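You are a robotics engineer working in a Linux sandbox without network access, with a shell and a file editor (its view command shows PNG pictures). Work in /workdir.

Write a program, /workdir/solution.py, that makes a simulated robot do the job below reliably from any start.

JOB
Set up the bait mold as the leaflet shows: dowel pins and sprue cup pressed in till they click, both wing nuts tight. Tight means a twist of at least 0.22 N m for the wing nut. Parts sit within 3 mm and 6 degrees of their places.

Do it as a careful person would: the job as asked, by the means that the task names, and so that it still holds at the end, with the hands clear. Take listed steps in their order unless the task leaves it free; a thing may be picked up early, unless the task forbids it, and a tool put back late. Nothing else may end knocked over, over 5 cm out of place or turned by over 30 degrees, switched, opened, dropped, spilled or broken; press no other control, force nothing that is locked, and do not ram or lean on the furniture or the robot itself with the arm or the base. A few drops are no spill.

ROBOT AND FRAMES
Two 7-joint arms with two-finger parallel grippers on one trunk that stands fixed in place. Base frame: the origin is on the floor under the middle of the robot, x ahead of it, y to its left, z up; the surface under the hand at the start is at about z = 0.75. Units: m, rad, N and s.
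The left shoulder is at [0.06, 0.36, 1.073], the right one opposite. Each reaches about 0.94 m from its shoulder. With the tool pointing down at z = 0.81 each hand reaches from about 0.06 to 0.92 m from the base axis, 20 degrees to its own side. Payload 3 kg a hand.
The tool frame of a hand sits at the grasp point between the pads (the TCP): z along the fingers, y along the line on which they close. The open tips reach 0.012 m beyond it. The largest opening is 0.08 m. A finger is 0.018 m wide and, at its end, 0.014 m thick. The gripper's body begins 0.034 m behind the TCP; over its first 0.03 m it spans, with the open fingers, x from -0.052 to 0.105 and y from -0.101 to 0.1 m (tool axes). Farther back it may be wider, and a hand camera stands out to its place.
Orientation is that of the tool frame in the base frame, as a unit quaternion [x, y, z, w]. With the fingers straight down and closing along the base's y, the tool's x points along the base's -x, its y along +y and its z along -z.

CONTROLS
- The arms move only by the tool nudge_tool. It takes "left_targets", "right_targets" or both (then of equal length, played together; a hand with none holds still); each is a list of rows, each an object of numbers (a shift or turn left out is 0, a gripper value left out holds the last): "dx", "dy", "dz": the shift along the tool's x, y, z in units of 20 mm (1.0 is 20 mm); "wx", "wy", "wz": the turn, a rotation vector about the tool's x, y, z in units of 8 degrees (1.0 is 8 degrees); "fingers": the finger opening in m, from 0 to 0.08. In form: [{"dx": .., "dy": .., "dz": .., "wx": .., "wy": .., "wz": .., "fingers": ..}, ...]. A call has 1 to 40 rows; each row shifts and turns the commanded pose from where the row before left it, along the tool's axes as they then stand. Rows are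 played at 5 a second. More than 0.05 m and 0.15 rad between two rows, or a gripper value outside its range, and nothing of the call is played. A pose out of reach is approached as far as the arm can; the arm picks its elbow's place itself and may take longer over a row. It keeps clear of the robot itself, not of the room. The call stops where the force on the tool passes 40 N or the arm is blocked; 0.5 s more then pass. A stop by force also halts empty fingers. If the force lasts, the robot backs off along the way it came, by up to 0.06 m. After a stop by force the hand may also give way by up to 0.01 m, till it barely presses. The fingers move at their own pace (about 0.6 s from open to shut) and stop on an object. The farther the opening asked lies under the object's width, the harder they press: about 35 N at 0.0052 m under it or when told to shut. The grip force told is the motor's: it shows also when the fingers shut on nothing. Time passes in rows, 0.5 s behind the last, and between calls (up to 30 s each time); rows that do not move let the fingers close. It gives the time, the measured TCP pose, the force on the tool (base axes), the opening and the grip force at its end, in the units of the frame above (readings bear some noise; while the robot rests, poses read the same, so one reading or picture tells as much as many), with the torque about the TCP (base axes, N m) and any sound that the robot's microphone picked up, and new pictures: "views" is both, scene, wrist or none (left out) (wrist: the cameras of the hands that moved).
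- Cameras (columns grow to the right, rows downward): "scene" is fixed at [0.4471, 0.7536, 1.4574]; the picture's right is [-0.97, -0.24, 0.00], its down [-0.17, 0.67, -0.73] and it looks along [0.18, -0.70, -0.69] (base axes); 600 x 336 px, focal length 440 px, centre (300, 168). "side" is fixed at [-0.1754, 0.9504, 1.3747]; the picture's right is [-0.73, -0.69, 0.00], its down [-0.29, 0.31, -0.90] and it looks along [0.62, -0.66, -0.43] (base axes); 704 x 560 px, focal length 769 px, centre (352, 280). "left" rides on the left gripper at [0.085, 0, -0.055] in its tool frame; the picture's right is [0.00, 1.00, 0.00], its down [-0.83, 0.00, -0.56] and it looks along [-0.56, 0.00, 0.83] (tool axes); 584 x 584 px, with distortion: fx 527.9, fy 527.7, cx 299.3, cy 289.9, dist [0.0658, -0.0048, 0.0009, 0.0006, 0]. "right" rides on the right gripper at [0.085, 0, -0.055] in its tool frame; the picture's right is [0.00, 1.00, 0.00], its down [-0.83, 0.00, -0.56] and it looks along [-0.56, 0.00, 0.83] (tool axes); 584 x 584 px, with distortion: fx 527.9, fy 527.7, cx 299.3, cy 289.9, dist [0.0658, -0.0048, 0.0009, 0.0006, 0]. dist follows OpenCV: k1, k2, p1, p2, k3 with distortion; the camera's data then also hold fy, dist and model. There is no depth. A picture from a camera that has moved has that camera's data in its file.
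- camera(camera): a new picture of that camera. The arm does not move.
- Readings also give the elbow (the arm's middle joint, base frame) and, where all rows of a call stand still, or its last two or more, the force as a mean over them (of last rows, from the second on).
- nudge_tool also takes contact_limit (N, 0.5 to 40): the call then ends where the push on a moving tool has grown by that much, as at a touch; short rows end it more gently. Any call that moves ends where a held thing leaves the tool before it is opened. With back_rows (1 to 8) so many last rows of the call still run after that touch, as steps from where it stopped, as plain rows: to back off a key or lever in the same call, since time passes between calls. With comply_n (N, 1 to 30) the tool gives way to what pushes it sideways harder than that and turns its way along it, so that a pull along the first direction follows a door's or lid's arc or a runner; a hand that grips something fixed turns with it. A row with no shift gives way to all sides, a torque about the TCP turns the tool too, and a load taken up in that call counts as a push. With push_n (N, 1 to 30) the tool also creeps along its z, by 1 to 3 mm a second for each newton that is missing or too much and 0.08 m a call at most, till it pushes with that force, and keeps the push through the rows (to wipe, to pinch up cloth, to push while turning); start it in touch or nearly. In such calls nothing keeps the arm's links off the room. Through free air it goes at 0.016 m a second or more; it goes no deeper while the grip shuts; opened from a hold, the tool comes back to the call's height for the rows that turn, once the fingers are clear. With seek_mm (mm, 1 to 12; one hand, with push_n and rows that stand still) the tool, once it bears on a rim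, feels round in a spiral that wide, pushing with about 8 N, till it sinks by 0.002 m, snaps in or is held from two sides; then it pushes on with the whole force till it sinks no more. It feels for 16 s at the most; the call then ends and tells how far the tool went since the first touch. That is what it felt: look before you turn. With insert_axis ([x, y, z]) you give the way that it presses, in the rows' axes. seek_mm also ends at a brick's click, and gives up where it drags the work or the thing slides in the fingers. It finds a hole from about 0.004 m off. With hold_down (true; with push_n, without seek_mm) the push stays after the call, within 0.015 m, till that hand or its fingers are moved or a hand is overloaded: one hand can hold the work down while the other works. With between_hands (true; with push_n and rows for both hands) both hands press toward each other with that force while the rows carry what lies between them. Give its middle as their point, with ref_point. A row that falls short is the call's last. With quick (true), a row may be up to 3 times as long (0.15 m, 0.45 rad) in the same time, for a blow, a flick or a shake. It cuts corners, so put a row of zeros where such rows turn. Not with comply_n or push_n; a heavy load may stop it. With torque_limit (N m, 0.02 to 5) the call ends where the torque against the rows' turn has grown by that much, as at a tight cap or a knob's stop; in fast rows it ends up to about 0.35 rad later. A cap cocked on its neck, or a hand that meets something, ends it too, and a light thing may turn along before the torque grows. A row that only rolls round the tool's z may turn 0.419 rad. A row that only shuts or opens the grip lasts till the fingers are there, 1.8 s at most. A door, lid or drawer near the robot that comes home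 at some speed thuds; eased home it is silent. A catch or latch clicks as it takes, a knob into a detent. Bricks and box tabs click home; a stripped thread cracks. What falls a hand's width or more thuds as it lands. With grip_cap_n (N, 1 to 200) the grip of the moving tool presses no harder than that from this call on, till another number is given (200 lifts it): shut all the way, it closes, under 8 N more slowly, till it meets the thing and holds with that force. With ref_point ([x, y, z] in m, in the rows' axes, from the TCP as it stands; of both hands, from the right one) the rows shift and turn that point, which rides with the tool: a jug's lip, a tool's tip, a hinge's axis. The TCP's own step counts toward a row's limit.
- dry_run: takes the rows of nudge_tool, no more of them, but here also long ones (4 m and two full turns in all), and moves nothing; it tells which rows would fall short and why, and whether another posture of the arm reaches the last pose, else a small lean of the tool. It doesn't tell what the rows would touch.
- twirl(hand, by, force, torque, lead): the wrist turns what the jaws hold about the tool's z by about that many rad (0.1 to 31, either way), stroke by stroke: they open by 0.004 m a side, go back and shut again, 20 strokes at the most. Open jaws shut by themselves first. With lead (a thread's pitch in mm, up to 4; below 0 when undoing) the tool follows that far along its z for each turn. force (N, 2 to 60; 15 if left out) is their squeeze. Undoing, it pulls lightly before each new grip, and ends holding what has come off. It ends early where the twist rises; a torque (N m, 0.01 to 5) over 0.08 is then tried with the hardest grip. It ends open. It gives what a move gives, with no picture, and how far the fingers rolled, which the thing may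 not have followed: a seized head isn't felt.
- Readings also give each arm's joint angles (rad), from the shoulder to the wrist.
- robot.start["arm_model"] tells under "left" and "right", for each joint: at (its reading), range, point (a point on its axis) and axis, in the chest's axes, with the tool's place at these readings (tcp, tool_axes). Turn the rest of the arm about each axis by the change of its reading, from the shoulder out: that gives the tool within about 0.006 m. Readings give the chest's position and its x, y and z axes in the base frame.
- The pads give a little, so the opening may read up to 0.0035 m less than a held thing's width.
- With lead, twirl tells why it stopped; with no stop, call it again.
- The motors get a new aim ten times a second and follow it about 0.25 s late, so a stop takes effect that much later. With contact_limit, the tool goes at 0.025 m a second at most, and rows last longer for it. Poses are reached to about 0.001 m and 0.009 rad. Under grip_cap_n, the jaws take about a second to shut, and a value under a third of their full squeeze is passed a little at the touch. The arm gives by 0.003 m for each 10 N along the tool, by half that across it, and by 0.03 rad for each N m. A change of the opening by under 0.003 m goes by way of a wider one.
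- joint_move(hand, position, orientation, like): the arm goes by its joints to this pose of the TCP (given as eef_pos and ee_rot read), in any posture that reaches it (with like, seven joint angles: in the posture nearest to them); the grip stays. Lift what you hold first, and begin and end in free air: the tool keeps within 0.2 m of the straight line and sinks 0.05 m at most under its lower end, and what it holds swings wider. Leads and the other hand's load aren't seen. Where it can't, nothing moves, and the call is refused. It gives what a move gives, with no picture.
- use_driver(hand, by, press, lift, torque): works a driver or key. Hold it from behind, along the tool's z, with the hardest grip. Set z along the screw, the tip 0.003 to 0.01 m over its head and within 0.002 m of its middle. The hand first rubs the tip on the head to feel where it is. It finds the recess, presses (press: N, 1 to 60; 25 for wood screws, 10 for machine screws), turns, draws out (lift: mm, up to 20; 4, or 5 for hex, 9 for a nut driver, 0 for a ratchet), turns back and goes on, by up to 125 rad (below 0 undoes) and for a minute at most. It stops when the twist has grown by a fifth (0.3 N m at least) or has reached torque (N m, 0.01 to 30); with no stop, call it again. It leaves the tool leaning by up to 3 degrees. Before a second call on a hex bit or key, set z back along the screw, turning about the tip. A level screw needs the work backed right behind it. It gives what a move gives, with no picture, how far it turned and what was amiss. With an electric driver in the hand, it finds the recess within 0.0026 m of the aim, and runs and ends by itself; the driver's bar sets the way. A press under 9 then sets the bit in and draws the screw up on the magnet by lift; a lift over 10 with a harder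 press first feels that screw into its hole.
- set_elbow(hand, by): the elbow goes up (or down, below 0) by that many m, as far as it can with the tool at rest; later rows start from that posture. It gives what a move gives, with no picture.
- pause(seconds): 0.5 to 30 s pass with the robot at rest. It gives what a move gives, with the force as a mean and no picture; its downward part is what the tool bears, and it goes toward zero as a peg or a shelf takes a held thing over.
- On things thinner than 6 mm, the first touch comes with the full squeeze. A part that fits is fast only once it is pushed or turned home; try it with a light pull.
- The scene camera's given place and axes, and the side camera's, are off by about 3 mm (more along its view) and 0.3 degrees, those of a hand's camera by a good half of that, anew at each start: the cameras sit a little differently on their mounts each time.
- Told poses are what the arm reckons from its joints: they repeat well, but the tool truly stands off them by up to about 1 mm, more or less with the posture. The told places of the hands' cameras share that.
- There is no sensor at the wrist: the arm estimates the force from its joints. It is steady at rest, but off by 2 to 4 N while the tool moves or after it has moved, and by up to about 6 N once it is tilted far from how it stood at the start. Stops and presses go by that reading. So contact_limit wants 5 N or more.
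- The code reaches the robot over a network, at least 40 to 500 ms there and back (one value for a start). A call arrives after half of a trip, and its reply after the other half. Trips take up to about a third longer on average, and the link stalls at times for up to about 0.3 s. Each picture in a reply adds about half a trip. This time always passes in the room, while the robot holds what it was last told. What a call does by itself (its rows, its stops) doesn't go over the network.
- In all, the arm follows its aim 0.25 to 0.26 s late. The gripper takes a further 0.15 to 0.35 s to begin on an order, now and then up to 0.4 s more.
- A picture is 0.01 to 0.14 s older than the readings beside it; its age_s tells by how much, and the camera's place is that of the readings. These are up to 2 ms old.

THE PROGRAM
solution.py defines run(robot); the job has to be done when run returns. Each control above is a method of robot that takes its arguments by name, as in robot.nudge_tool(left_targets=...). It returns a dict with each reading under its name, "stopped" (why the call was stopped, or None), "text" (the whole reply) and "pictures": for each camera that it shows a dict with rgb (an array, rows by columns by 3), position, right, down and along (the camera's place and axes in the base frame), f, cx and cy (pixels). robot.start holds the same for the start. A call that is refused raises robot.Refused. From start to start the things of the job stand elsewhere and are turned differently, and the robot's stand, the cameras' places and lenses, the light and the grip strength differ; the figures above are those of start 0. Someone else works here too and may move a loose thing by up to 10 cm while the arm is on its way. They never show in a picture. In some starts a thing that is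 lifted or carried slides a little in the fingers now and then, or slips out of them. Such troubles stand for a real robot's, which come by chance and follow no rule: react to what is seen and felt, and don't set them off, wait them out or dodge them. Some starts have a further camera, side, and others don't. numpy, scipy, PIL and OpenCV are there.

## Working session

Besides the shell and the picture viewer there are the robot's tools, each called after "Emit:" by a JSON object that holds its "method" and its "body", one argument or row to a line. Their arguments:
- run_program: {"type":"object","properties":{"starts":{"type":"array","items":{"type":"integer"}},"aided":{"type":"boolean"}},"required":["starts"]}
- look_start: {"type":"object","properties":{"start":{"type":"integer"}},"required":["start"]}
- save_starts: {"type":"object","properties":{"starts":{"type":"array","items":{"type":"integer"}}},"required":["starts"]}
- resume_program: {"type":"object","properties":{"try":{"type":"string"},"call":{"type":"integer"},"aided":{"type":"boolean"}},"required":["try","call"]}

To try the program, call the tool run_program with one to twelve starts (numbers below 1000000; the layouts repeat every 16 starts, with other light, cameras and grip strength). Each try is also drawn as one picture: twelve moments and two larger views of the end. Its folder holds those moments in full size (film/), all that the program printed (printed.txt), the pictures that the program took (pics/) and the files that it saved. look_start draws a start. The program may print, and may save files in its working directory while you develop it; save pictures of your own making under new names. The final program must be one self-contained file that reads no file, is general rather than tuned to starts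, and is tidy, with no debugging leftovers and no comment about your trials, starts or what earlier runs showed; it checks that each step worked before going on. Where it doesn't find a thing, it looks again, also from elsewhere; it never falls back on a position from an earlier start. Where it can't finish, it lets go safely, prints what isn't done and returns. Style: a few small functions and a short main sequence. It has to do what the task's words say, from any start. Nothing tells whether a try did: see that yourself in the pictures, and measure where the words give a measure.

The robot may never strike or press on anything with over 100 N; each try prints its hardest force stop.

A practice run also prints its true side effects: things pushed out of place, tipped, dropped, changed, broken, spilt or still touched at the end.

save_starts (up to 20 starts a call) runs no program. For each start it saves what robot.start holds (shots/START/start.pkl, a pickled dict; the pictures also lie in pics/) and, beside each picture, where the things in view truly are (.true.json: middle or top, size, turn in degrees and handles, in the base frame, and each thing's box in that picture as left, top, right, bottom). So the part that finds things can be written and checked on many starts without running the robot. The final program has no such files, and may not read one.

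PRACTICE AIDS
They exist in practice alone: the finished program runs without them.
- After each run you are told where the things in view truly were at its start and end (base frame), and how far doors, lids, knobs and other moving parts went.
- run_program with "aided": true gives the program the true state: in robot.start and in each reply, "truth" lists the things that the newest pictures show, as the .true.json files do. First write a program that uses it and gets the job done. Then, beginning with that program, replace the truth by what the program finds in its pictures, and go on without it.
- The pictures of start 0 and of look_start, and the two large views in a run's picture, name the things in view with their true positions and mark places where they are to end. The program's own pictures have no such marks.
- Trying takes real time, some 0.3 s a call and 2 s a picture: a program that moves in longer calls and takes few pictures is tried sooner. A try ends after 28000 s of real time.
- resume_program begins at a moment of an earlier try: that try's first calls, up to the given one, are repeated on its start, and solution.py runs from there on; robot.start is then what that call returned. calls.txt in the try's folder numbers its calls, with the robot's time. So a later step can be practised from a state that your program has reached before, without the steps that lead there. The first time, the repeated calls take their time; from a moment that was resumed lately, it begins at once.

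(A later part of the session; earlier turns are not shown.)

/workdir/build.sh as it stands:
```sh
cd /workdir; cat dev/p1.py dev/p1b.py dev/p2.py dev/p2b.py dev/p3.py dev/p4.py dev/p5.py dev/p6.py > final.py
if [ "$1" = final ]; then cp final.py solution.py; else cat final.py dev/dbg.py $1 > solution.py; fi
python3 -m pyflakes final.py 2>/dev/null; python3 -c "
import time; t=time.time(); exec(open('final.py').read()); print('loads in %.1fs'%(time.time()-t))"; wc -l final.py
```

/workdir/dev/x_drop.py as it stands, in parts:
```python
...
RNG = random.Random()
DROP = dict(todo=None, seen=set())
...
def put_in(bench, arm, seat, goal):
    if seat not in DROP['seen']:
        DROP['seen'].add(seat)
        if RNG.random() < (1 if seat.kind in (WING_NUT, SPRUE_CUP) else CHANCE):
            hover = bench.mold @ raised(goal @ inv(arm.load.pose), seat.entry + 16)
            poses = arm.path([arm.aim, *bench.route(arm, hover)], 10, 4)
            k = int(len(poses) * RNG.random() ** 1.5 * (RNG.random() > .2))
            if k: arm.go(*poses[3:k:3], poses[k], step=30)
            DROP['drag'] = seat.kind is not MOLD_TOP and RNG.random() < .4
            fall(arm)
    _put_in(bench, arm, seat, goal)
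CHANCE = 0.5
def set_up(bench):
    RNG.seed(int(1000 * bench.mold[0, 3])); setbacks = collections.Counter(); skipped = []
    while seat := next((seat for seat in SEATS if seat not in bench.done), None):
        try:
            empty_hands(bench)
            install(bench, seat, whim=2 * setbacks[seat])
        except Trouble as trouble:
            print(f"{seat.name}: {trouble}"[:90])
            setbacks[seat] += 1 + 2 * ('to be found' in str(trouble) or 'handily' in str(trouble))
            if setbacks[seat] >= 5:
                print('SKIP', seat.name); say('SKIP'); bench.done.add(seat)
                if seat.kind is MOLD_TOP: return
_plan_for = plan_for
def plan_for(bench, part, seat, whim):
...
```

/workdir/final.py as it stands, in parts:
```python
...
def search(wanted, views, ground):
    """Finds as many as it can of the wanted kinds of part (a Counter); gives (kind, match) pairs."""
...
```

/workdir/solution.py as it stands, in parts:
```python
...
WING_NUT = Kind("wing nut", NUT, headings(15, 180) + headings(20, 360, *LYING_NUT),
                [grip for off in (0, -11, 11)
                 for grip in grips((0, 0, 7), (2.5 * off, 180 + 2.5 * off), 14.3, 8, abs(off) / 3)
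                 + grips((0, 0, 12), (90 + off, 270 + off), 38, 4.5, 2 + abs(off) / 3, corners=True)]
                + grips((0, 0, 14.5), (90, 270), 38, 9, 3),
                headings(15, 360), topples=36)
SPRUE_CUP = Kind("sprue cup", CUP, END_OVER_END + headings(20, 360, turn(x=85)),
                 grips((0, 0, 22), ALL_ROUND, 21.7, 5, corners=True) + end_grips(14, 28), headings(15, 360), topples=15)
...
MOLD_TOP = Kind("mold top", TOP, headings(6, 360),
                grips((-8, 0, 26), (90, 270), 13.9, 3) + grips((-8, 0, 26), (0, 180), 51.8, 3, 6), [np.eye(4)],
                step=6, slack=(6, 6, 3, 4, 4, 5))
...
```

Emit:
{"method": "run_program", "body": {
  "starts": [116,117,118,119,120,121,122,123]
}}

```text
start 116: the program ran to its end; ended at 921 s after 436 calls; force stops 0; side effects: none; picture: runs/030_start116/film.png
truly, at the start (base frame, m): thick core rod middle [0.688, 0.134, 0.777], turned -90.0 degrees; thin core rod middle [0.688, 0.178, 0.776], turned -90.0 degrees; thin core rod middle [0.688, 0.046, 0.776], turned -90.0 degrees; thick core rod middle [0.688, 0.09, 0.777], turned -90.0 degrees; mold top middle [0.849, -0.053, 0.784], turned -91.0 degrees; dowel pin middle [0.716, -0.423, 0.762], turned -122.0 degrees; dowel pin middle [0.572, -0.065, 0.762], turned 156.0 degrees; wing nut middle [0.559, -0.379, 0.757], turned 93.0 degrees; wing nut middle [0.819, -0.269, 0.771], turned 137.0 degrees; sprue cup middle [0.788, -0.365, 0.774], turned 98.0 degrees; bait mold middle [0.691, -0.1, 0.786], turned -90.0 degrees; mold work board middle [0.733, -0.1, 0.762], turned -90.0 degrees
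truly, at the end (base frame, m): thick core rod middle [0.669, -0.049, 0.786], turned -90.0 degrees; thin core rod middle [0.668, -0.082, 0.786], turned -90.0 degrees; thin core rod middle [0.668, -0.116, 0.786], turned -91.0 degrees; thick core rod middle [0.668, -0.151, 0.786], turned -90.0 degrees; mold top middle [0.688, -0.099, 0.804], turned -90.0 degrees; dowel pin middle [0.711, -0.019, 0.785], turned -103.0 degrees; dowel pin middle [0.711, -0.179, 0.786], turned 145.0 degrees; wing nut middle [0.68, -0.019, 0.811], turned 36.0 degrees; wing nut middle [0.68, -0.179, 0.811], turned 107.0 degrees; sprue cup middle [0.712, -0.099, 0.804], turned 55.0 degrees
The mold is set up.
clock 920.7 calls 436 pics 81 MB 345

start 117: the program ran to its end; ended at 994 s after 483 calls; force stops 0; side effects: none; picture: runs/030_start117/film.png
truly, at the start (base frame, m): thick core rod middle [0.538, 0.334, 0.777], turned -90.0 degrees; thin core rod middle [0.538, 0.378, 0.776], turned -90.0 degrees; thin core rod middle [0.538, 0.246, 0.776], turned -90.0 degrees; thick core rod middle [0.538, 0.29, 0.777], turned -90.0 degrees; mold top middle [0.687, 0.123, 0.786], turned -84.0 degrees; dowel pin middle [0.609, 0.242, 0.772], turned -118.0 degrees; dowel pin middle [0.424, 0.092, 0.762], turned -24.0 degrees; wing nut middle [0.457, -0.004, 0.771], turned 123.0 degrees; wing nut middle [0.54, -0.236, 0.757], turned -179.0 degrees; sprue cup middle [0.587, -0.131, 0.774], turned 143.0 degrees; bait mold middle [0.541, 0.1, 0.786], turned -90.0 degrees; mold work board middle [0.583, 0.1, 0.762], turned -90.0 degrees; leaflet middle [0.892, 0.218, 0.883], turned -101.0 degrees
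truly, at the end (base frame, m): thick core rod middle [0.518, 0.151, 0.786], turned -90.0 degrees; thin core rod middle [0.518, 0.117, 0.786], turned -89.0 degrees; thin core rod middle [0.519, 0.083, 0.786], turned -91.0 degrees; thick core rod middle [0.518, 0.049, 0.786], turned -90.0 degrees; mold top middle [0.538, 0.1, 0.804], turned -90.0 degrees; dowel pin middle [0.561, 0.18, 0.785], turned -130.0 degrees; dowel pin middle [0.561, 0.02, 0.785], turned 3.0 degrees; wing nut middle [0.53, 0.02, 0.811], turned 149.0 degrees; wing nut middle [0.53, 0.18, 0.811], turned -129.0 degrees; sprue cup middle [0.562, 0.1, 0.804], turned 70.0 degrees
left wing nut: the wing nut slipped out of the fingers
The mold is set up.
clock 993.5 calls 483 pics 83 MB 350

start 118: the program ran to its end; ended at 832 s after 396 calls; force stops 0; side effects: none; picture: runs/030_start118/film.png
truly, at the start (base frame, m): thick core rod middle [0.588, 0.334, 0.777], turned -90.0 degrees; thin core rod middle [0.588, 0.378, 0.776], turned -90.0 degrees; thin core rod middle [0.588, 0.246, 0.776], turned -90.0 degrees; thick core rod middle [0.588, 0.29, 0.777], turned -90.0 degrees; mold top middle [0.728, 0.1, 0.786], turned -90.0 degrees; dowel pin middle [0.801, -0.062, 0.762], turned -124.0 degrees; dowel pin middle [0.483, 0.169, 0.762], turned 100.0 degrees; wing nut middle [0.639, -0.114, 0.771], turned -95.0 degrees; wing nut middle [0.445, -0.052, 0.761], turned -43.0 degrees; sprue cup middle [0.455, 0.098, 0.764], turned -177.0 degrees; bait mold middle [0.591, 0.1, 0.786], turned -90.0 degrees; mold work board middle [0.633, 0.1, 0.762], turned -90.0 degrees
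truly, at the end (base frame, m): thick core rod middle [0.568, 0.152, 0.786], turned -90.0 degrees; thin core rod middle [0.568, 0.117, 0.786], turned -89.0 degrees; thin core rod middle [0.568, 0.084, 0.786], turned -91.0 degrees; thick core rod middle [0.567, 0.049, 0.786], turned -90.0 degrees; mold top middle [0.588, 0.101, 0.804], turned -90.0 degrees; dowel pin middle [0.61, 0.181, 0.785], turned -111.0 degrees; dowel pin middle [0.611, 0.021, 0.785], turned 71.0 degrees; wing nut middle [0.58, 0.021, 0.811], turned -150.0 degrees; wing nut middle [0.579, 0.181, 0.811], turned -98.0 degrees; sprue cup middle [0.612, 0.101, 0.804], turned -85.0 degrees
The mold is set up.
clock 831.6 calls 396 pics 72 MB 335

start 119: the program ran to its end; ended at 1062 s after 422 calls; force stops 0; side effects: none; picture: runs/030_start119/film.png
truly, at the start (base frame, m): thick core rod middle [0.688, 0.184, 0.777], turned -90.0 degrees; thin core rod middle [0.688, 0.228, 0.776], turned -90.0 degrees; thin core rod middle [0.688, 0.096, 0.776], turned -90.0 degrees; thick core rod middle [0.688, 0.14, 0.777], turned -90.0 degrees; mold top middle [0.828, -0.05, 0.786], turned -90.0 degrees; dowel pin middle [0.595, -0.003, 0.772], turned 126.0 degrees; dowel pin middle [0.689, -0.347, 0.772], turned 157.0 degrees; wing nut middle [0.771, -0.273, 0.771], turned -147.0 degrees; wing nut middle [0.829, -0.286, 0.771], turned 42.0 degrees; sprue cup middle [0.864, -0.233, 0.774], turned 4.0 degrees; bait mold middle [0.691, -0.05, 0.786], turned -90.0 degrees; mold work board middle [0.733, -0.05, 0.762], turned -90.0 degrees
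truly, at the end (base frame, m): thick core rod middle [0.668, 0.001, 0.786], turned -90.0 degrees; thin core rod middle [0.668, -0.033, 0.786], turned -90.0 degrees; thin core rod middle [0.668, -0.067, 0.786], turned -90.0 degrees; thick core rod middle [0.667, -0.101, 0.786], turned -90.0 degrees; mold top middle [0.687, -0.05, 0.804], turned -90.0 degrees; dowel pin middle [0.71, -0.13, 0.785], turned 88.0 degrees; dowel pin middle [0.711, 0.03, 0.785], turned -170.0 degrees; wing nut middle [0.679, -0.13, 0.811], turned -157.0 degrees; wing nut middle [0.68, 0.03, 0.811], turned 32.0 degrees; sprue cup middle [0.711, -0.05, 0.804], turned 21.0 degrees
The mold is set up.
clock 1061.5 calls 422 pics 71 MB 335

start 120: the program ran to its end; ended at 1300 s after 527 calls; force stops 0; side effects: none; picture: runs/030_start120/film.png
truly, at the start (base frame, m): thick core rod middle [0.638, 0.334, 0.777], turned -90.0 degrees; thin core rod middle [0.638, 0.378, 0.776], turned -90.0 degrees; thin core rod middle [0.638, 0.246, 0.776], turned -90.0 degrees; thick core rod middle [0.638, 0.29, 0.777], turned -90.0 degrees; mold top middle [0.743, -0.182, 0.778], turned 11.0 degrees; dowel pin middle [0.842, 0.125, 0.755], turned 94.0 degrees; dowel pin middle [0.738, -0.109, 0.772], turned -34.0 degrees; wing nut middle [0.5, 0.075, 0.761], turned 81.0 degrees; wing nut middle [0.85, -0.056, 0.756], turned -111.0 degrees; sprue cup middle [0.723, -0.003, 0.774], turned -29.0 degrees; bait mold middle [0.641, 0.1, 0.786], turned -90.0 degrees; mold work board middle [0.683, 0.1, 0.762], turned -90.0 degrees
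truly, at the end (base frame, m): thick core rod middle [0.617, 0.151, 0.786], turned -90.0 degrees; thin core rod middle [0.618, 0.117, 0.786], turned -89.0 degrees; thin core rod middle [0.618, 0.083, 0.786], turned -91.0 degrees; thick core rod middle [0.617, 0.049, 0.786], turned -90.0 degrees; mold top middle [0.637, 0.1, 0.804], turned -90.0 degrees; dowel pin middle [0.66, 0.18, 0.785], turned -175.0 degrees; dowel pin middle [0.66, 0.02, 0.785], turned -15.0 degrees; wing nut middle [0.629, 0.02, 0.811], turned -33.0 degrees; wing nut middle [0.629, 0.18, 0.811], turned -79.0 degrees; sprue cup middle [0.661, 0.1, 0.804], turned -25.0 degrees
left dowel pin: the dowel pin slipped out of the fingers
right wing nut: the wing nut slipped out of the fingers
The mold is set up.
clock 1299.4 calls 527 pics 94 MB 381

start 121: the program ran to its end; ended at 896 s after 411 calls; force stops 0; side effects: none; picture: runs/030_start121/film.png
truly, at the start (base frame, m): thick core rod middle [0.588, 0.234, 0.777], turned -90.0 degrees; thin core rod middle [0.588, 0.278, 0.776], turned -90.0 degrees; thin core rod middle [0.588, 0.146, 0.776], turned -90.0 degrees; thick core rod middle [0.588, 0.19, 0.777], turned -90.0 degrees; mold top middle [0.728, 0.0, 0.786], turned -90.0 degrees; dowel pin middle [0.457, 0.015, 0.762], turned -63.0 degrees; dowel pin middle [0.589, -0.325, 0.762], turned 112.0 degrees; wing nut middle [0.581, -0.16, 0.771], turned 61.0 degrees; wing nut middle [0.685, -0.3, 0.771], turned -113.0 degrees; sprue cup middle [0.661, -0.146, 0.774], turned 144.0 degrees; bait mold middle [0.591, 0.0, 0.786], turned -90.0 degrees; mold work board middle [0.633, 0.0, 0.762], turned -90.0 degrees
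truly, at the end (base frame, m): thick core rod middle [0.568, 0.052, 0.786], turned -90.0 degrees; thin core rod middle [0.568, 0.017, 0.786], turned -89.0 degrees; thin core rod middle [0.568, -0.016, 0.786], turned -91.0 degrees; thick core rod middle [0.568, -0.05, 0.786], turned -90.0 degrees; mold top middle [0.588, 0.001, 0.804], turned -90.0 degrees; dowel pin middle [0.611, -0.08, 0.785], turned -47.0 degrees; dowel pin middle [0.611, 0.08, 0.785], turned 155.0 degrees; wing nut middle [0.58, -0.08, 0.811], turned 31.0 degrees; wing nut middle [0.58, 0.08, 0.811], turned -131.0 degrees; sprue cup middle [0.612, 0.001, 0.804], turned 89.0 degrees
The mold is set up.
clock 896.0 calls 411 pics 71 MB 349

start 122: the program ran to its end; ended at 890 s after 395 calls; force stops 0; side effects: none; picture: runs/030_start122/film.png
truly, at the start (base frame, m): thick core rod middle [0.688, 0.234, 0.777], turned -90.0 degrees; thin core rod middle [0.688, 0.278, 0.776], turned -90.0 degrees; thin core rod middle [0.688, 0.146, 0.776], turned -90.0 degrees; thick core rod middle [0.688, 0.19, 0.777], turned -90.0 degrees; mold top middle [0.8, 0.11, 0.784], turned 82.0 degrees; dowel pin middle [0.786, -0.281, 0.772], turned 111.0 degrees; dowel pin middle [0.684, -0.231, 0.772], turned -113.0 degrees; wing nut middle [0.542, -0.23, 0.761], turned 127.0 degrees; wing nut middle [0.542, 0.02, 0.761], turned -20.0 degrees; sprue cup middle [0.689, -0.285, 0.774], turned -139.0 degrees; bait mold middle [0.691, 0.0, 0.786], turned -90.0 degrees; mold work board middle [0.733, 0.0, 0.762], turned -90.0 degrees
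truly, at the end (base frame, m): thick core rod middle [0.668, 0.051, 0.786], turned -90.0 degrees; thin core rod middle [0.668, 0.018, 0.786], turned -90.0 degrees; thin core rod middle [0.668, -0.017, 0.786], turned -89.0 degrees; thick core rod middle [0.668, -0.051, 0.786], turned -90.0 degrees; mold top middle [0.688, 0.001, 0.804], turned -90.0 degrees; dowel pin middle [0.711, 0.081, 0.785], turned 139.0 degrees; dowel pin middle [0.711, -0.079, 0.785], turned -70.0 degrees; wing nut middle [0.68, 0.081, 0.811], turned 39.0 degrees; wing nut middle [0.68, -0.079, 0.811], turned -145.0 degrees; sprue cup middle [0.712, 0.001, 0.804], turned 162.0 degrees
The mold is set up.
clock 890.0 calls 395 pics 71 MB 342

start 123: the program ran to its end; ended at 1055 s after 413 calls; force stops 0; side effects: none; picture: runs/030_start123/film.png
truly, at the start (base frame, m): thick core rod middle [0.688, 0.284, 0.777], turned -90.0 degrees; thin core rod middle [0.688, 0.328, 0.776], turned -90.0 degrees; thin core rod middle [0.688, 0.196, 0.776], turned -90.0 degrees; thick core rod middle [0.688, 0.24, 0.777], turned -90.0 degrees; mold top middle [0.838, 0.208, 0.782], turned 80.0 degrees; dowel pin middle [0.887, -0.039, 0.762], turned -137.0 degrees; dowel pin middle [0.565, -0.111, 0.762], turned 125.0 degrees; wing nut middle [0.711, -0.281, 0.761], turned 8.0 degrees; wing nut middle [0.594, 0.027, 0.771], turned 154.0 degrees; sprue cup middle [0.542, -0.057, 0.764], turned 57.0 degrees; bait mold middle [0.691, 0.05, 0.786], turned -90.0 degrees; mold work board middle [0.733, 0.05, 0.762], turned -90.0 degrees
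truly, at the end (base frame, m): thick core rod middle [0.667, 0.101, 0.786], turned -90.0 degrees; thin core rod middle [0.667, 0.067, 0.786], turned -90.0 degrees; thin core rod middle [0.667, 0.033, 0.786], turned -91.0 degrees; thick core rod middle [0.668, -0.001, 0.786], turned -89.0 degrees; mold top middle [0.687, 0.05, 0.804], turned -90.0 degrees; dowel pin middle [0.71, 0.13, 0.785], turned 176.0 degrees; dowel pin middle [0.71, -0.03, 0.785], turned 129.0 degrees; wing nut middle [0.679, 0.13, 0.811], turned -81.0 degrees; wing nut middle [0.679, -0.03, 0.811], turned 60.0 degrees; sprue cup middle [0.711, 0.05, 0.804], turned 84.0 degrees
The mold is set up.
clock 1054.9 calls 413 pics 76 MB 345
```

```bash
cd /workdir; python3 - <<'E'
import glob,re
for f in sorted(glob.glob('runs/030_*/log.txt')):
    L=open(f).read().split('\n'); out=[]
    for i,l in enumerate(L[:-1]):
        if ' step ' in l and ' step ' not in L[i+1]: out.append(re.search(r'Tz (\S+)',l).group(1))
    print(f[9:17],'final twists',out,'| seeks',sum('seek_mm' in l for l in L),'| troubles',[l[22:70] for l in L if 'TROUBLE' in l or 'SHORT' in l or 'JOINT' in l or 'drag' in l], '| None plans',sum('-> None' in l for l in L))
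E
```

```text
start116 final twists ['0.59', '0.62'] | seeks 0 | troubles [] | None plans 2
start117 final twists ['0.6', '0.8'] | seeks 0 | troubles ['he wing nut slipped out of the fingers'] | None plans 8
start118 final twists ['0.65', '0.58'] | seeks 0 | troubles [] | None plans 0
start119 final twists ['0.64', '0.76'] | seeks 1 | troubles [] | None plans 0
start120 final twists ['0.11', '0.81', '0.84'] | seeks 1 | troubles ['he dowel pin slipped out of the fingers', 'he wing nut slipped out of the fingers'] | None plans 10
start121 final twists ['0.75', '0.81'] | seeks 0 | troubles [] | None plans 0
start122 final twists ['0.76', '0.69'] | seeks 1 | troubles [] | None plans 0
start123 final twists ['0.6', '0.55'] | seeks 1 | troubles [] | None plans 2
```

View /workdir/runs/030_start120/film.png

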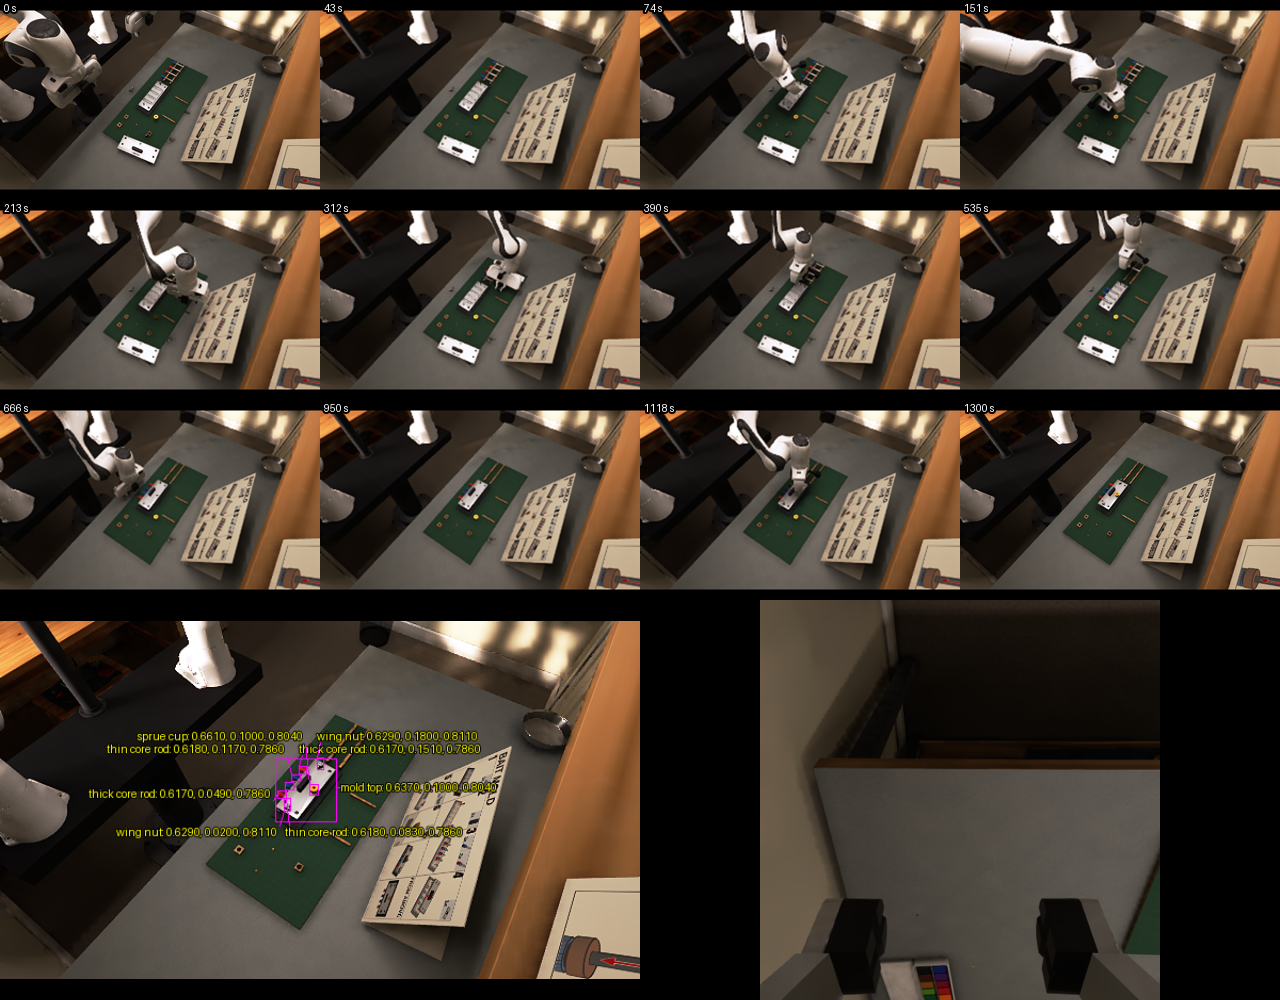

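```bash
cd /workdir; cat dev/p1.py; awk 'length>120' final.py; grep -nE "print|open\(|truth|pickle|start [0-9]|trial|TODO" final.py; python3 -m pyflakes final.py; python3 - <<'E'
import ast,re
src=open('/workdir/final.py').read(); t=ast.parse(src)
names=[n.name for n in ast.walk(t) if isinstance(n,(ast.FunctionDef,ast.ClassDef))]+[x.id for n in t.body if isinstance(n,ast.Assign) for tg in n.targets for x in ast.walk(tg) if isinstance(x,ast.Name)]
print('unused:',[n for n in set(names) if len(re.findall(r'\b%s\b'%n,src))<2])
print('longest:',sorted(((n.end_lineno-n.lineno+1,n.name) for n in ast.walk(t) if isinstance(n,ast.FunctionDef)),reverse=True)[:8])
E
```

```text
"""Sets up the bait mold: dowel pins, core rods, top, wing nuts, sprue cup.

Things are found by matching the edges of their shapes to the hand cameras' pictures.
Lengths are in mm and angles in degrees; a pose is a 4 x 4 matrix in the base frame.
"""
import collections
import contextlib
import copy
import functools
import itertools

import cv2
import numpy as np
from numpy.linalg import inv, norm
from scipy.spatial import ConvexHull
from scipy.spatial.transform import Rotation


class Trouble(Exception):
    """A step did not work."""


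# ---------------------------------------------------------------- geometry

def shift(x=0.0, y=0.0, z=0.0):
    pose = np.eye(4)
    pose[:3, 3] = x, y, z
    return pose


def turn(x=0.0, y=0.0, z=0.0):
    """The pose that turns by the rotation vector (x, y, z)."""
    pose = np.eye(4)
    pose[:3, :3] = cv2.Rodrigues(np.radians([x, y, z]))[0]
    return pose


def place(pose):
    return pose[..., :3, 3]


def rotation_vector(pose):
    return Rotation.from_matrix(pose[:3, :3]).as_rotvec(degrees=True)


def moved(pose, points):
    return np.asarray(points, float) @ pose[:3, :3].T + place(pose)


def stepped(pose, step):
    """The pose shifted by step[:3] and turned about its own origin by step[3:], in base axes."""
    return shift(*(place(pose) + step[:3])) @ turn(*step[3:]) @ shift(*-place(pose)) @ pose


def step_between(first, second):
    return np.r_[place(second) - place(first), rotation_vector(second @ inv(first))]


def tilt(direction):
    """The angle between a unit vector and the vertical."""
    return np.degrees(np.arccos(np.clip(direction[..., 2], -1, 1)))


def box(xs, ys, zs):
    return np.array(list(itertools.product(xs, ys, zs)), float)


def circle(x, y, z, radius, sides=24):
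    angles = np.linspace(0, 2 * np.pi, sides + 1)
    return np.c_[x + radius * np.cos(angles), y + radius * np.sin(angles), z + 0 * angles]


def lathe(*profile, x=0, y=0):
    """The corners of a body turned about z from (radius, height) pairs."""
    return np.vstack([circle(x, y, z, radius)[1:] for radius, z in profile])


def crossing(planes, origins, directions):
    """Where rays enter and leave a convex solid, in lengths of their directions."""
    outside = origins @ planes[:, :3].T + planes[:, 3]
    rate = directions @ planes[:, :3].T
    along = -outside / np.where(abs(rate) < 1e-9, 1e-9, rate)
    entering = rate <= -1e-9
    return np.where(entering, along, -np.inf).max(-1), np.where(entering, np.inf, along).min(-1)


class Shape:
    """A body of convex solids. Marks are lines on its faces, as (corners, face normal)."""

    def __init__(self, solids, marks=(), spacing=1.5):
        self.solids = solids
        self.corners = np.vstack(solids)
        hulls = [ConvexHull(solid) for solid in solids]
        self.planes = [np.unique(hull.equations.round(5), axis=0) for hull in hulls]
        edges = [(a, b, up, up, True) for line, up in marks for a, b in zip(line, line[1:])]
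        for hull in hulls:
            normals = hull.equations[:, :3]
            for (face, corner), other in np.ndenumerate(hull.neighbors):
                bend = normals[face] @ normals[other]
                if face < other and bend < 0.9999:
                    ends = hull.points[np.delete(hull.simplices[face], corner)]
                    edges.append((*ends, normals[face], normals[other], bend < 0.8))
        samples = []
        for a, b, first, second, sharp in edges:
            run = np.subtract(b, a)
            count = int(norm(run) / spacing) + 1
            samples += [[*(a + run * (i + 0.5) / count), *run / count, *first, *second, sharp]
                        for i in range(count)]
        self.points, self.runs, self.first, self.second, sharp = np.hsplit(np.array(samples), [3, 6, 9, 12])
        self.sharp = sharp[:, 0] > 0

    def skin(self, spacing):
        """Points all over the surface."""
        points = []
        for solid in self.solids:
            for corners in solid[ConvexHull(solid).simplices]:
                sides = norm(np.roll(corners, 1, 0) - np.roll(corners, 2, 0), axis=1)
                a, b, c = corners[np.argsort(-sides)]
                for share in np.linspace(0, 1, int(norm(a - c) / spacing) + 2):
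                    ends = np.array([a, b]) * (1 - share) + c * share
                    points.append(np.linspace(*ends, int(norm(ends[1] - ends[0]) / spacing) + 2))
        return np.unique(np.vstack(points).round(1), axis=0)

    def outline(self, eye):
        """The pieces of edge that show from a point: their middles and their runs."""
        sight = self.points - eye
        first, second = (sight * self.first).sum(1) < 0, (sight * self.second).sum(1) < 0
        shown = np.flatnonzero((first != second) | (self.sharp & first))
        for planes in self.planes if len(self.planes) > 1 else ():
            enter, leave = crossing(planes + [0, 0, 0, 0.05], eye, sight[shown])
            shown = shown[enter >= np.minimum(leave, 1)]
        return self.points[shown], self.runs[shown]


1600:            print(f"{seat.name}: {trouble}")
1619:            print(f"Stopped: {trouble}")
1621:    print("Not done: " + ", ".join(left_to_do) if left_to_do else "The mold is set up.")
unused: []
longest: [(34, 'fit'), (29, 'choose'), (26, 'bring'), (21, 'press'), (21, 'find'), (21, '__init__'), (20, 'pick_up'), (20, 'inspect')]
python3.13: No module named pyflakes
```

```bash
cd /workdir; python3 - <<'E'
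import glob,re
for f in sorted(glob.glob('runs/0[23][0245]_*/log.txt')):
    if int(f[5:8]) not in (22,24,25,30): continue
    L=open(f).read().split('\n'); tr=False; started=False
    for i,l in enumerate(L):
        if '=====' in l: started=True
        if 'TROUBLE' in l: tr=True
        if 'pick_up' in l: tr=False
        if started and ' search ' in l and not tr and ' search ' not in L[i-1] and not L[i-1].startswith('        '):
            print(f[5:17]); print('\n'.join('   '+x[:150] for x in L[i-3:i+2]))
E
```

```text
030_start116
    252.6 c116  measure_mold e21 m990/0.87 [ 688.4 -100.7  786.3] t0 y-0 d[-0.1  0.1 -0.1 -0.  -0.2 -0.1]  
    252.6 c116  check e22 m140/0.43 [ 640.3 -117.8  786.4] t0 y-0 d[ 0.6 -0.2  0.  -0.  -0.  -0.2] 
    252.6 c116  ===== left thin core rod
    281.4 c124  search 
           thick core rod m146/0.46 [658.8 135.1 777. ] t1 y-0
```

```bash
cd /workdir; sed -n '1,20p' runs/030_start116/log.txt | cut -c1-170;  grep -A14 "===== left thin core rod" runs/030_start116/log.txt | cut -c1-170; grep -H "not where it was" runs/0{1[6-9],2[0-9],30}_*/printed.txt
```

```text
   6.8 c2    mold_in e0 m1188/0.75 [ 687.2 -100.9  785.8] t0 y0 d[-2.8 -0.9 -0.5 -0.1 -0.1  0. ]  
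  34.2 c10   calibrate right e1 m10170/0.77 [ 688.  -100.6  786. ] t0 y-0 d[ 0.8  0.3  0.2  0.1 -0.1 -0.1]  mount [-0.4  0.7  0.2 -0.   0.1  0.1] 
  44.6 c12   mold_in e2 m1207/0.76 [ 688.6 -100.5  782.9] t0 y-0 d[ 0.7  0.1 -3.1 -0.1 -0.1 -0.2]  
  69.6 c19   calibrate left e3 m9440/0.75 [687.9 -99.2 784.7] t0 y-0 d[-0.8  1.3  1.8 -0.1 -0.   0.1]  mount [ 0.2 -0.1 -1.7 -0.   0.2 -0.1] 
  69.6 c19   search 
        thick core rod m145/0.46 [658.8 135.1 777. ] t1 y-0
        thick core rod m127/0.43 [658.8  91.  777. ] t1 y-0
        thin core rod m145/0.33 [659.   46.3 775.5] t1 y-4
        mold top m2257/0.69 [849.3 -52.  766.5] t4 y-1
        dowel pin m376/0.68 [572.  -64.8 762.1] t0 y-0
        wing nut m326/0.63 [ 569.8 -378.3  758. ] t98 y-86
        sprue cup m296/0.71 [ 788.2 -365.9  759.7] t0 y-2
        wing nut m225/0.51 [ 819.1 -269.7  759.7] t0 y137
        dowel pin m169/0.70 [ 716.1 -423.9  762.2] t0 y-2 (44s)
  69.6 c19   explore board [687.9 -99.8 786. ] t0 y-0 leaflet [ 967.8 -101.6  749.9] t0 y-15 (49s)
  69.6 c19   ===== right dowel pin
 109.5 c21   second_thoughts dowel pin 1v e4 m16/0.32 [572.  -65.4 762.2] t0 y0 d[ 0.  -0.6  0.  -0.1  0.1  0.1]  
 113.7 c22   second_thoughts dowel pin 2v e5 m127/0.53 [572.  -65.4 762.2] t0 y-1 d[ 0.  -0.6 -0.  -0.4  0.1 -0.9]  
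 113.7 c24   choose dowel pin -> right gap 8 open 26 pick lean 0 head 74; put lean 0 head 60 goal [ 710.8 -179.2  790.5] t0 y-15 
 118.2 c25   refine e6 m141/0.64 [572.4 -65.2 762.2] t0 y-4 d[ 0.5  0.2 -0.   0.  -0.   0.8] 
 252.6 c116  ===== left thin core rod
 281.4 c124  search 
        thick core rod m146/0.46 [658.8 135.1 777. ] t1 y-0
        thick core rod m139/0.44 [658.7  91.  777. ] t1 y-0
        thin core rod m77/0.38 [658.5 178.6 775.5] t0 y-0
        mold top m1166/0.75 [849.3 -52.  766.4] t4 y-1
        wing nut m314/0.63 [ 569.6 -378.4  758. ] t98 y-86
        wing nut m188/0.52 [ 819.  -269.8  759.7] t0 y137
        sprue cup m105/0.74 [ 787.6 -365.9  759.6] t0 y-3 (28s)
 281.4 c124  search  
 312.6 c125  second_thoughts thin core rod 1v e23 m136/0.60 [658.5 178.9 775.7] t1 y-0 d[ 0.   0.3 -0.   0.  -0.6 -0.1]  
 317.0 c126  second_thoughts thin core rod 2v e24 m322/0.60 [658.5 178.8 775.7] t1 y0 d[-0.   0.2 -0.  -0.  -0.7  0. ]  
 317.0 c128  choose thin core rod -> left gap 14 open 23 pick lean 1 head -180; put lean 0 head 180 goal [639.7 -83.6 786.3] t0 y-0 
 323.0 c129  refine e25 m153/0.59 [658.8 178.6 775.6] t1 y-0 d[ 0.3 -0.2 -0.  -0.  -0.1 -0. ] 
 331.2 c137      l {'contact_limit': 6} z784.5 F [-0.8, -0.2, 2.9] Tz -0.11 gap 0.0224  
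runs/016_start11/printed.txt:left dowel pin: the dowel pin is not where it was
runs/016_start11/printed.txt:right thick core rod: the thick core rod is not where it was
runs/016_start11/printed.txt:right thick core rod: the thick core rod is not where it was
runs/016_start2/printed.txt:left thin core rod: the thin core rod is not where it was
runs/016_start2/printed.txt:left thin core rod: the thick core rod is not where it was
runs/016_start2/printed.txt:left thin core rod: the thin core rod is not where it was
runs/016_start2/printed.txt:left thin core rod: the thin core rod is not where it was
runs/016_start2/printed.txt:left thin core rod: the thick core rod is not where it was
runs/016_start2/printed.txt:left thin core rod: the thin core rod is not where it was
runs/018_start1/printed.txt:left wing nut: the sprue cup is not where it was
runs/018_start4/printed.txt:right thick core rod: the thick core rod is not where it was
runs/021_start30/printed.txt:right wing nut: the wing nut is not where it was
runs/022_start45/printed.txt:left wing nut: the wing nut is not where it was
runs/022_start47/printed.txt:right wing nut: the wing nut is not where it was
runs/024_start100/printed.txt:right wing nut: the wing nut is not where it was
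runs/025_start108/printed.txt:left wing nut: the wing nut is not where it was
runs/026_start110/printed.txt:left dowel pin: the dowel pin is not where it was
runs/026_start110/printed.txt:left dowel pin: the dowel pin is not where it was
runs/026_start19/printed.txt:left wing nut: the wing nut is not where it was
```

```bash
cd /workdir; for d in 021_start30 022_start45 022_start47 024_start100 025_start108; do echo == $d; grep -B5 -A6 "not where it was" runs/$d/log.txt | grep -E "choose|refine|second|TROUBLE|wing nut m" | cut -c1-150; done
```

```text
== 021_start30
 642.8 c243  second_thoughts wing nut 2v e70 m450/0.59 [ 499.  -209.2  760.2] t1 y91 d[-0.9 -0.4  0.2  0.3 -0.4  1.1] vs ng nut [-1.1 -0.3 -0.3] t0 
 642.8 c245  choose wing nut -> right gap 38 open 56 pick lean 1 head 1; put lean 0 head 60 goal [ 578.7 -180.   807.1] t0 y150 
 650.2 c246  refine e71 m-148/0.06 [ 495.6 -209.2  760.2] t0 y90 d[-3.4  0.1  0.  -0.   0.   3.2] vs ng nut [-46.4  35.8  -0.3] t0
 653.2 c247  second_thoughts wing nut 1v e72 m-52/0.12 [ 492.9 -198.4  768.9] t116 y-83 d[ 1.4  0.8 -0.   0.   0.2 -3.2] vs ng nut [-58.5  45.4  -6.6]
 658.3 c248  second_thoughts wing nut 2v e73 m-154/0.08 [ 497.3 -200.1  768.3] t98 y-97 d[ 0.8 -0.9  0.1  0.1  0.2  1.6] vs ng nut [-55.   46.4  -4.1]
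 658.3 c248  TROUBLE the wing nut is not where it was
        wing nut m339/0.55 [ 540.7 -245.6  760.1] t0 y84 (12s)
 691.0 c252  second_thoughts wing nut 1v e74 m249/0.63 [ 540.3 -245.4  760.1] t0 y84 d[-0.4  0.2  0.1 -0.3 -0.3 -6.5] vs ng nut [-1.8 -0.3 -0.4] t0 
 696.0 c253  second_thoughts wing nut 2v e75 m439/0.58 [ 540.4 -245.4  760.2] t0 y84 d[-0.3  0.2  0.2 -0.  -0.5 -6.4] vs ng nut [-1.7 -0.4 -0.3] t0 
 696.0 c255  choose wing nut -> right gap 14 open 32 pick lean 0 head 84; put lean 0 head 60 goal [ 578.7 -180.   807.1] t0 y60 
== 022_start45
 733.8 c298  second_thoughts wing nut 2v e72 m362/0.55 [ 424.7 -180.6  749.8] t0 y109 d[-0.1 -0.1  0.3  0.3  0.   4.4] vs ng nut [ 0.7  0.3 -0.7] t0 
 733.8 c300  choose wing nut -> right gap 38 open 56 pick lean 0 head 8; put lean 0 head 94 goal [530.4 129.7 808. ] t0 y-165 
 740.0 c301  refine e73 m-77/0.04 [ 427.7 -180.7  749.8] t0 y105 d[ 3. -0.  0.  0.  0. -0.] vs ng nut [18.7 48.3 -0.7] t0
 742.7 c302  second_thoughts wing nut 1v e74 m-35/0.16 [ 428.4 -187.   776.2] t137 y81 d[ 1.2 -1.4  0.  -0.1  0.   0.6] vs ng nut [26.5 40.8  7.5] t0 
 747.5 c303  second_thoughts wing nut 2v e75 m-108/0.10 [ 429.4 -173.5  776.1] t137 y101 d[-0.3 -0.3 -0.1  0.   0.3  0.7] vs ng nut [27.4 56.8  7.4] t
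 747.5 c303  TROUBLE the wing nut is not where it was
        wing nut m366/0.56 [ 409.8 -228.5  749.6] t0 y109 (9s)
 775.3 c307  second_thoughts wing nut 1v e76 m176/0.50 [ 409.8 -228.5  749.7] t1 y109 d[-0.1  0.   0.1 -0.5 -0.3  3.8] vs ng nut [ 0.7  0.6 -0.8] t0 
 780.1 c308  second_thoughts wing nut 2v e77 m383/0.53 [ 409.8 -228.5  749.9] t0 y109 d[-0.  -0.   0.3  0.1 -0.1  4.2] vs ng nut [ 0.8  0.5 -0.6] t0 
 780.1 c310  choose wing nut -> right gap 38 open 56 pick lean 0 head 19; put lean 0 head 90 goal [530.4 129.7 808. ] t0 y180 
== 022_start47
 471.9 c210  second_thoughts wing nut 2v e61 m283/0.51 [ 543.7 -163.5  759.5] t0 y161 d[ 0.  -0.   0.3  0.1 -0.1 -4.3] vs ng nut [-0.4 -0.6 -1. ] t0 
 471.9 c212  choose wing nut -> right gap 14 open 32 pick lean 0 head -19; put lean 0 head 75 goal [630.  -80.1 806.9] t0 y-105 
 478.2 c213  refine e62 m-107/0.06 [ 540.  -163.   759.5] t0 y165 d[-3.6  0.6 -0.  -0.   0.   0.7] vs ng nut [-56. -24.  -1.] t0
 480.9 c214  second_thoughts wing nut 1v e63 m-51/0.12 [ 562.8 -171.3  766.4] t65 y93 d[ 1.6  2.2 -0.   0.1 -0.2 -7.1] vs ng nut [-23.7 -31.8  -0.1] t
 485.4 c215  second_thoughts wing nut 2v e64 m-118/0.08 [ 565.4 -180.7  778.3] t116 y125 d[ 4.2  0.3 -0.   0.1  0.   4.9] vs ng nut [-22.9 -36.3   2.7
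 485.4 c215  TROUBLE the wing nut is not where it was
        wing nut m347/0.55 [ 595.5 -140.1  759.3] t0 y159 (5s)
 508.1 c219  second_thoughts wing nut 1v e65 m149/0.48 [ 595.8 -140.1  759.4] t1 y159 d[ 0.2 -0.1  0.1  0.2 -0.8 -5.6] vs ng nut [-0.4 -1.2 -1.1] t0 
 512.4 c220  second_thoughts wing nut 2v e66 m351/0.51 [ 595.6 -140.   759.6] t1 y159 d[ 0.1  0.   0.3  0.3 -0.4 -5.7] vs ng nut [-0.5 -1.1 -0.9] t0 
 512.4 c222  choose wing nut -> right gap 38 open 56 pick lean 1 head 69; put lean 0 head 75 goal [630.  -80.1 806.9] t0 y165 
== 024_start100
 464.9 c215  second_thoughts wing nut 2v e57 m361/0.51 [ 818.9 -268.4  758.9] t0 y137 d[0.1 0.3 0.2 0.2 0.1 1.9]  
 464.9 c217  choose wing nut -> right gap 38 open 56 pick lean 0 head 47; put lean 0 head 60 goal [ 679.7 -179.5  806.9] t0 y150 
 469.1 c218  refine e58 m-123/0.06 [ 818.4 -268.8  758.9] t0 y134 d[-0.6 -0.4 -0.  -0.  -0.   1.3] 
 472.4 c219  second_thoughts wing nut 1v e59 m-50/0.11 [ 800.4 -281.5  776.1] t98 y-40 d[-3.5  4.4  0.  -0.  -0.1  1.2]  
 477.0 c220  second_thoughts wing nut 2v e60 m-117/0.07 [ 800.5 -287.4  778.7] t116 y-98 d[-1.  -1.5  0.   0.   0.1  1.8]  
 477.0 c220  TROUBLE the wing nut is not where it was
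        wing nut m350/0.55 [ 821.9 -328.4  758.7] t0 y151 (15s)
 510.2 c224  second_thoughts wing nut 1v e61 m153/0.49 [ 822.1 -328.4  758.8] t0 y151 d[ 0.3  0.   0.1  0.1 -0.2  0.5]  
 514.4 c225  second_thoughts wing nut 2v e62 m332/0.50 [ 821.9 -328.3  758.9] t0 y151 d[ 0.   0.2  0.3  0.3 -0.2  0.7]  
 514.4 c227  choose wing nut -> right gap 14 open 23 pick lean 0 head -29; put lean 0 head 60 goal [ 679.7 -179.5  806.9] t0 y-120 
== 025_start108
 679.7 c308  second_thoughts wing nut 2v e70 m262/0.54 [ 818.2 -167.4  759.8] t0 y42 d[-1.2 -0.1 -0.  -0.2 -0.3 -3. ]  
 679.7 c310  choose wing nut -> right gap 14 open 32 pick lean 5 head 42; put lean 5 head 46 goal [628.2 129.1 808. ] t0 y46 
 684.8 c311  refine e71 m-114/0.06 [ 817.1 -171.6  759.7] t0 y41 d[-1.1 -4.3 -0.   0.  -0.  -1. ] 
 688.2 c312  second_thoughts wing nut 1v e72 m-54/0.08 [ 814.6 -162.8  768.1] t98 y-5 d[-1.1 -0.5 -0.  -0.   0.  -6.6]  
 692.8 c313  second_thoughts wing nut 2v e73 m-134/0.06 [ 833.4 -172.2  770.3] t116 y-61 d[ 0.1 -2.4  0.  -0.1  0.2 -0.8]  
 692.8 c313  TROUBLE the wing nut is not where it was
        wing nut m295/0.50 [ 726.5 -185.6  759.8] t0 y55 (6s)
 717.6 c317  second_thoughts wing nut 1v e74 m186/0.57 [ 726.9 -185.4  759.9] t0 y55 d[ 0.4  0.2  0.1  0.1  0.2 -4.8]  
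 722.1 c318  second_thoughts wing nut 2v e75 m345/0.54 [ 726.6 -185.2  759.9] t0 y55 d[ 0.1  0.4  0.1  0.2 -0.  -4.9]  
 722.1 c320  choose wing nut -> right gap 14 open 32 pick lean 0 head 55; put lean 0 head 91 goal [628.2 129.1 808. ] t0 y91 
```

```bash
cd /workdir; python3 - <<'E'
s=open('dev/x_drop.py').read()
s=s.replace("            DROP['drag'] = seat.kind is not MOLD_TOP and RNG.random() < .4\n","")
s=s[:s.index("_plan_for = plan_for")]
s=s.replace("(1 if seat.kind in (WING_NUT, SPRUE_CUP) else CHANCE)","(1 if seat.kind in (MOLD_TOP, SPRUE_CUP) else CHANCE)")
s=s.replace("RNG.random() ** 1.5 * (RNG.random() > .2)","RNG.random() ** 0.6")
s=s.replace("setbacks[seat] >= 5","setbacks[seat] >= 7")
open('dev/x_drop2.py','w').write(s)
E
cat dev/x_drop2.py | head -24; bash build.sh dev/x_drop2.py
```

```text
# ======== recovery test: the harness itself lets go of parts on their way
import random
RNG = random.Random()
DROP = dict(todo=None, seen=set())
def fall(arm):
    say('DROP', arm.load.kind.name, P(arm.pose @ arm.load.pose)); name = arm.load.kind.name
    load, arm.load = arm.load, None; g = arm.gap
    arm.grip(min(g + 10, 80)); arm.play([{}] * 3); arm.load = load
    if load.kind is MOLD_TOP: arm.load = None; arm.go(raised(arm.aim, 15)); arm.load = load
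    raise Trouble('the %s slipped out of the fingers (test)' % name)
_put_in = put_in
def put_in(bench, arm, seat, goal):
    if seat not in DROP['seen']:
        DROP['seen'].add(seat)
        if RNG.random() < (1 if seat.kind in (MOLD_TOP, SPRUE_CUP) else CHANCE):
            hover = bench.mold @ raised(goal @ inv(arm.load.pose), seat.entry + 16)
            poses = arm.path([arm.aim, *bench.route(arm, hover)], 10, 4)
            k = int(len(poses) * RNG.random() ** 0.6)
            if k: arm.go(*poses[3:k:3], poses[k], step=30)
            fall(arm)
    _put_in(bench, arm, seat, goal)
CHANCE = 0.5
def set_up(bench):
loads in 1.4s
1621 final.py
```

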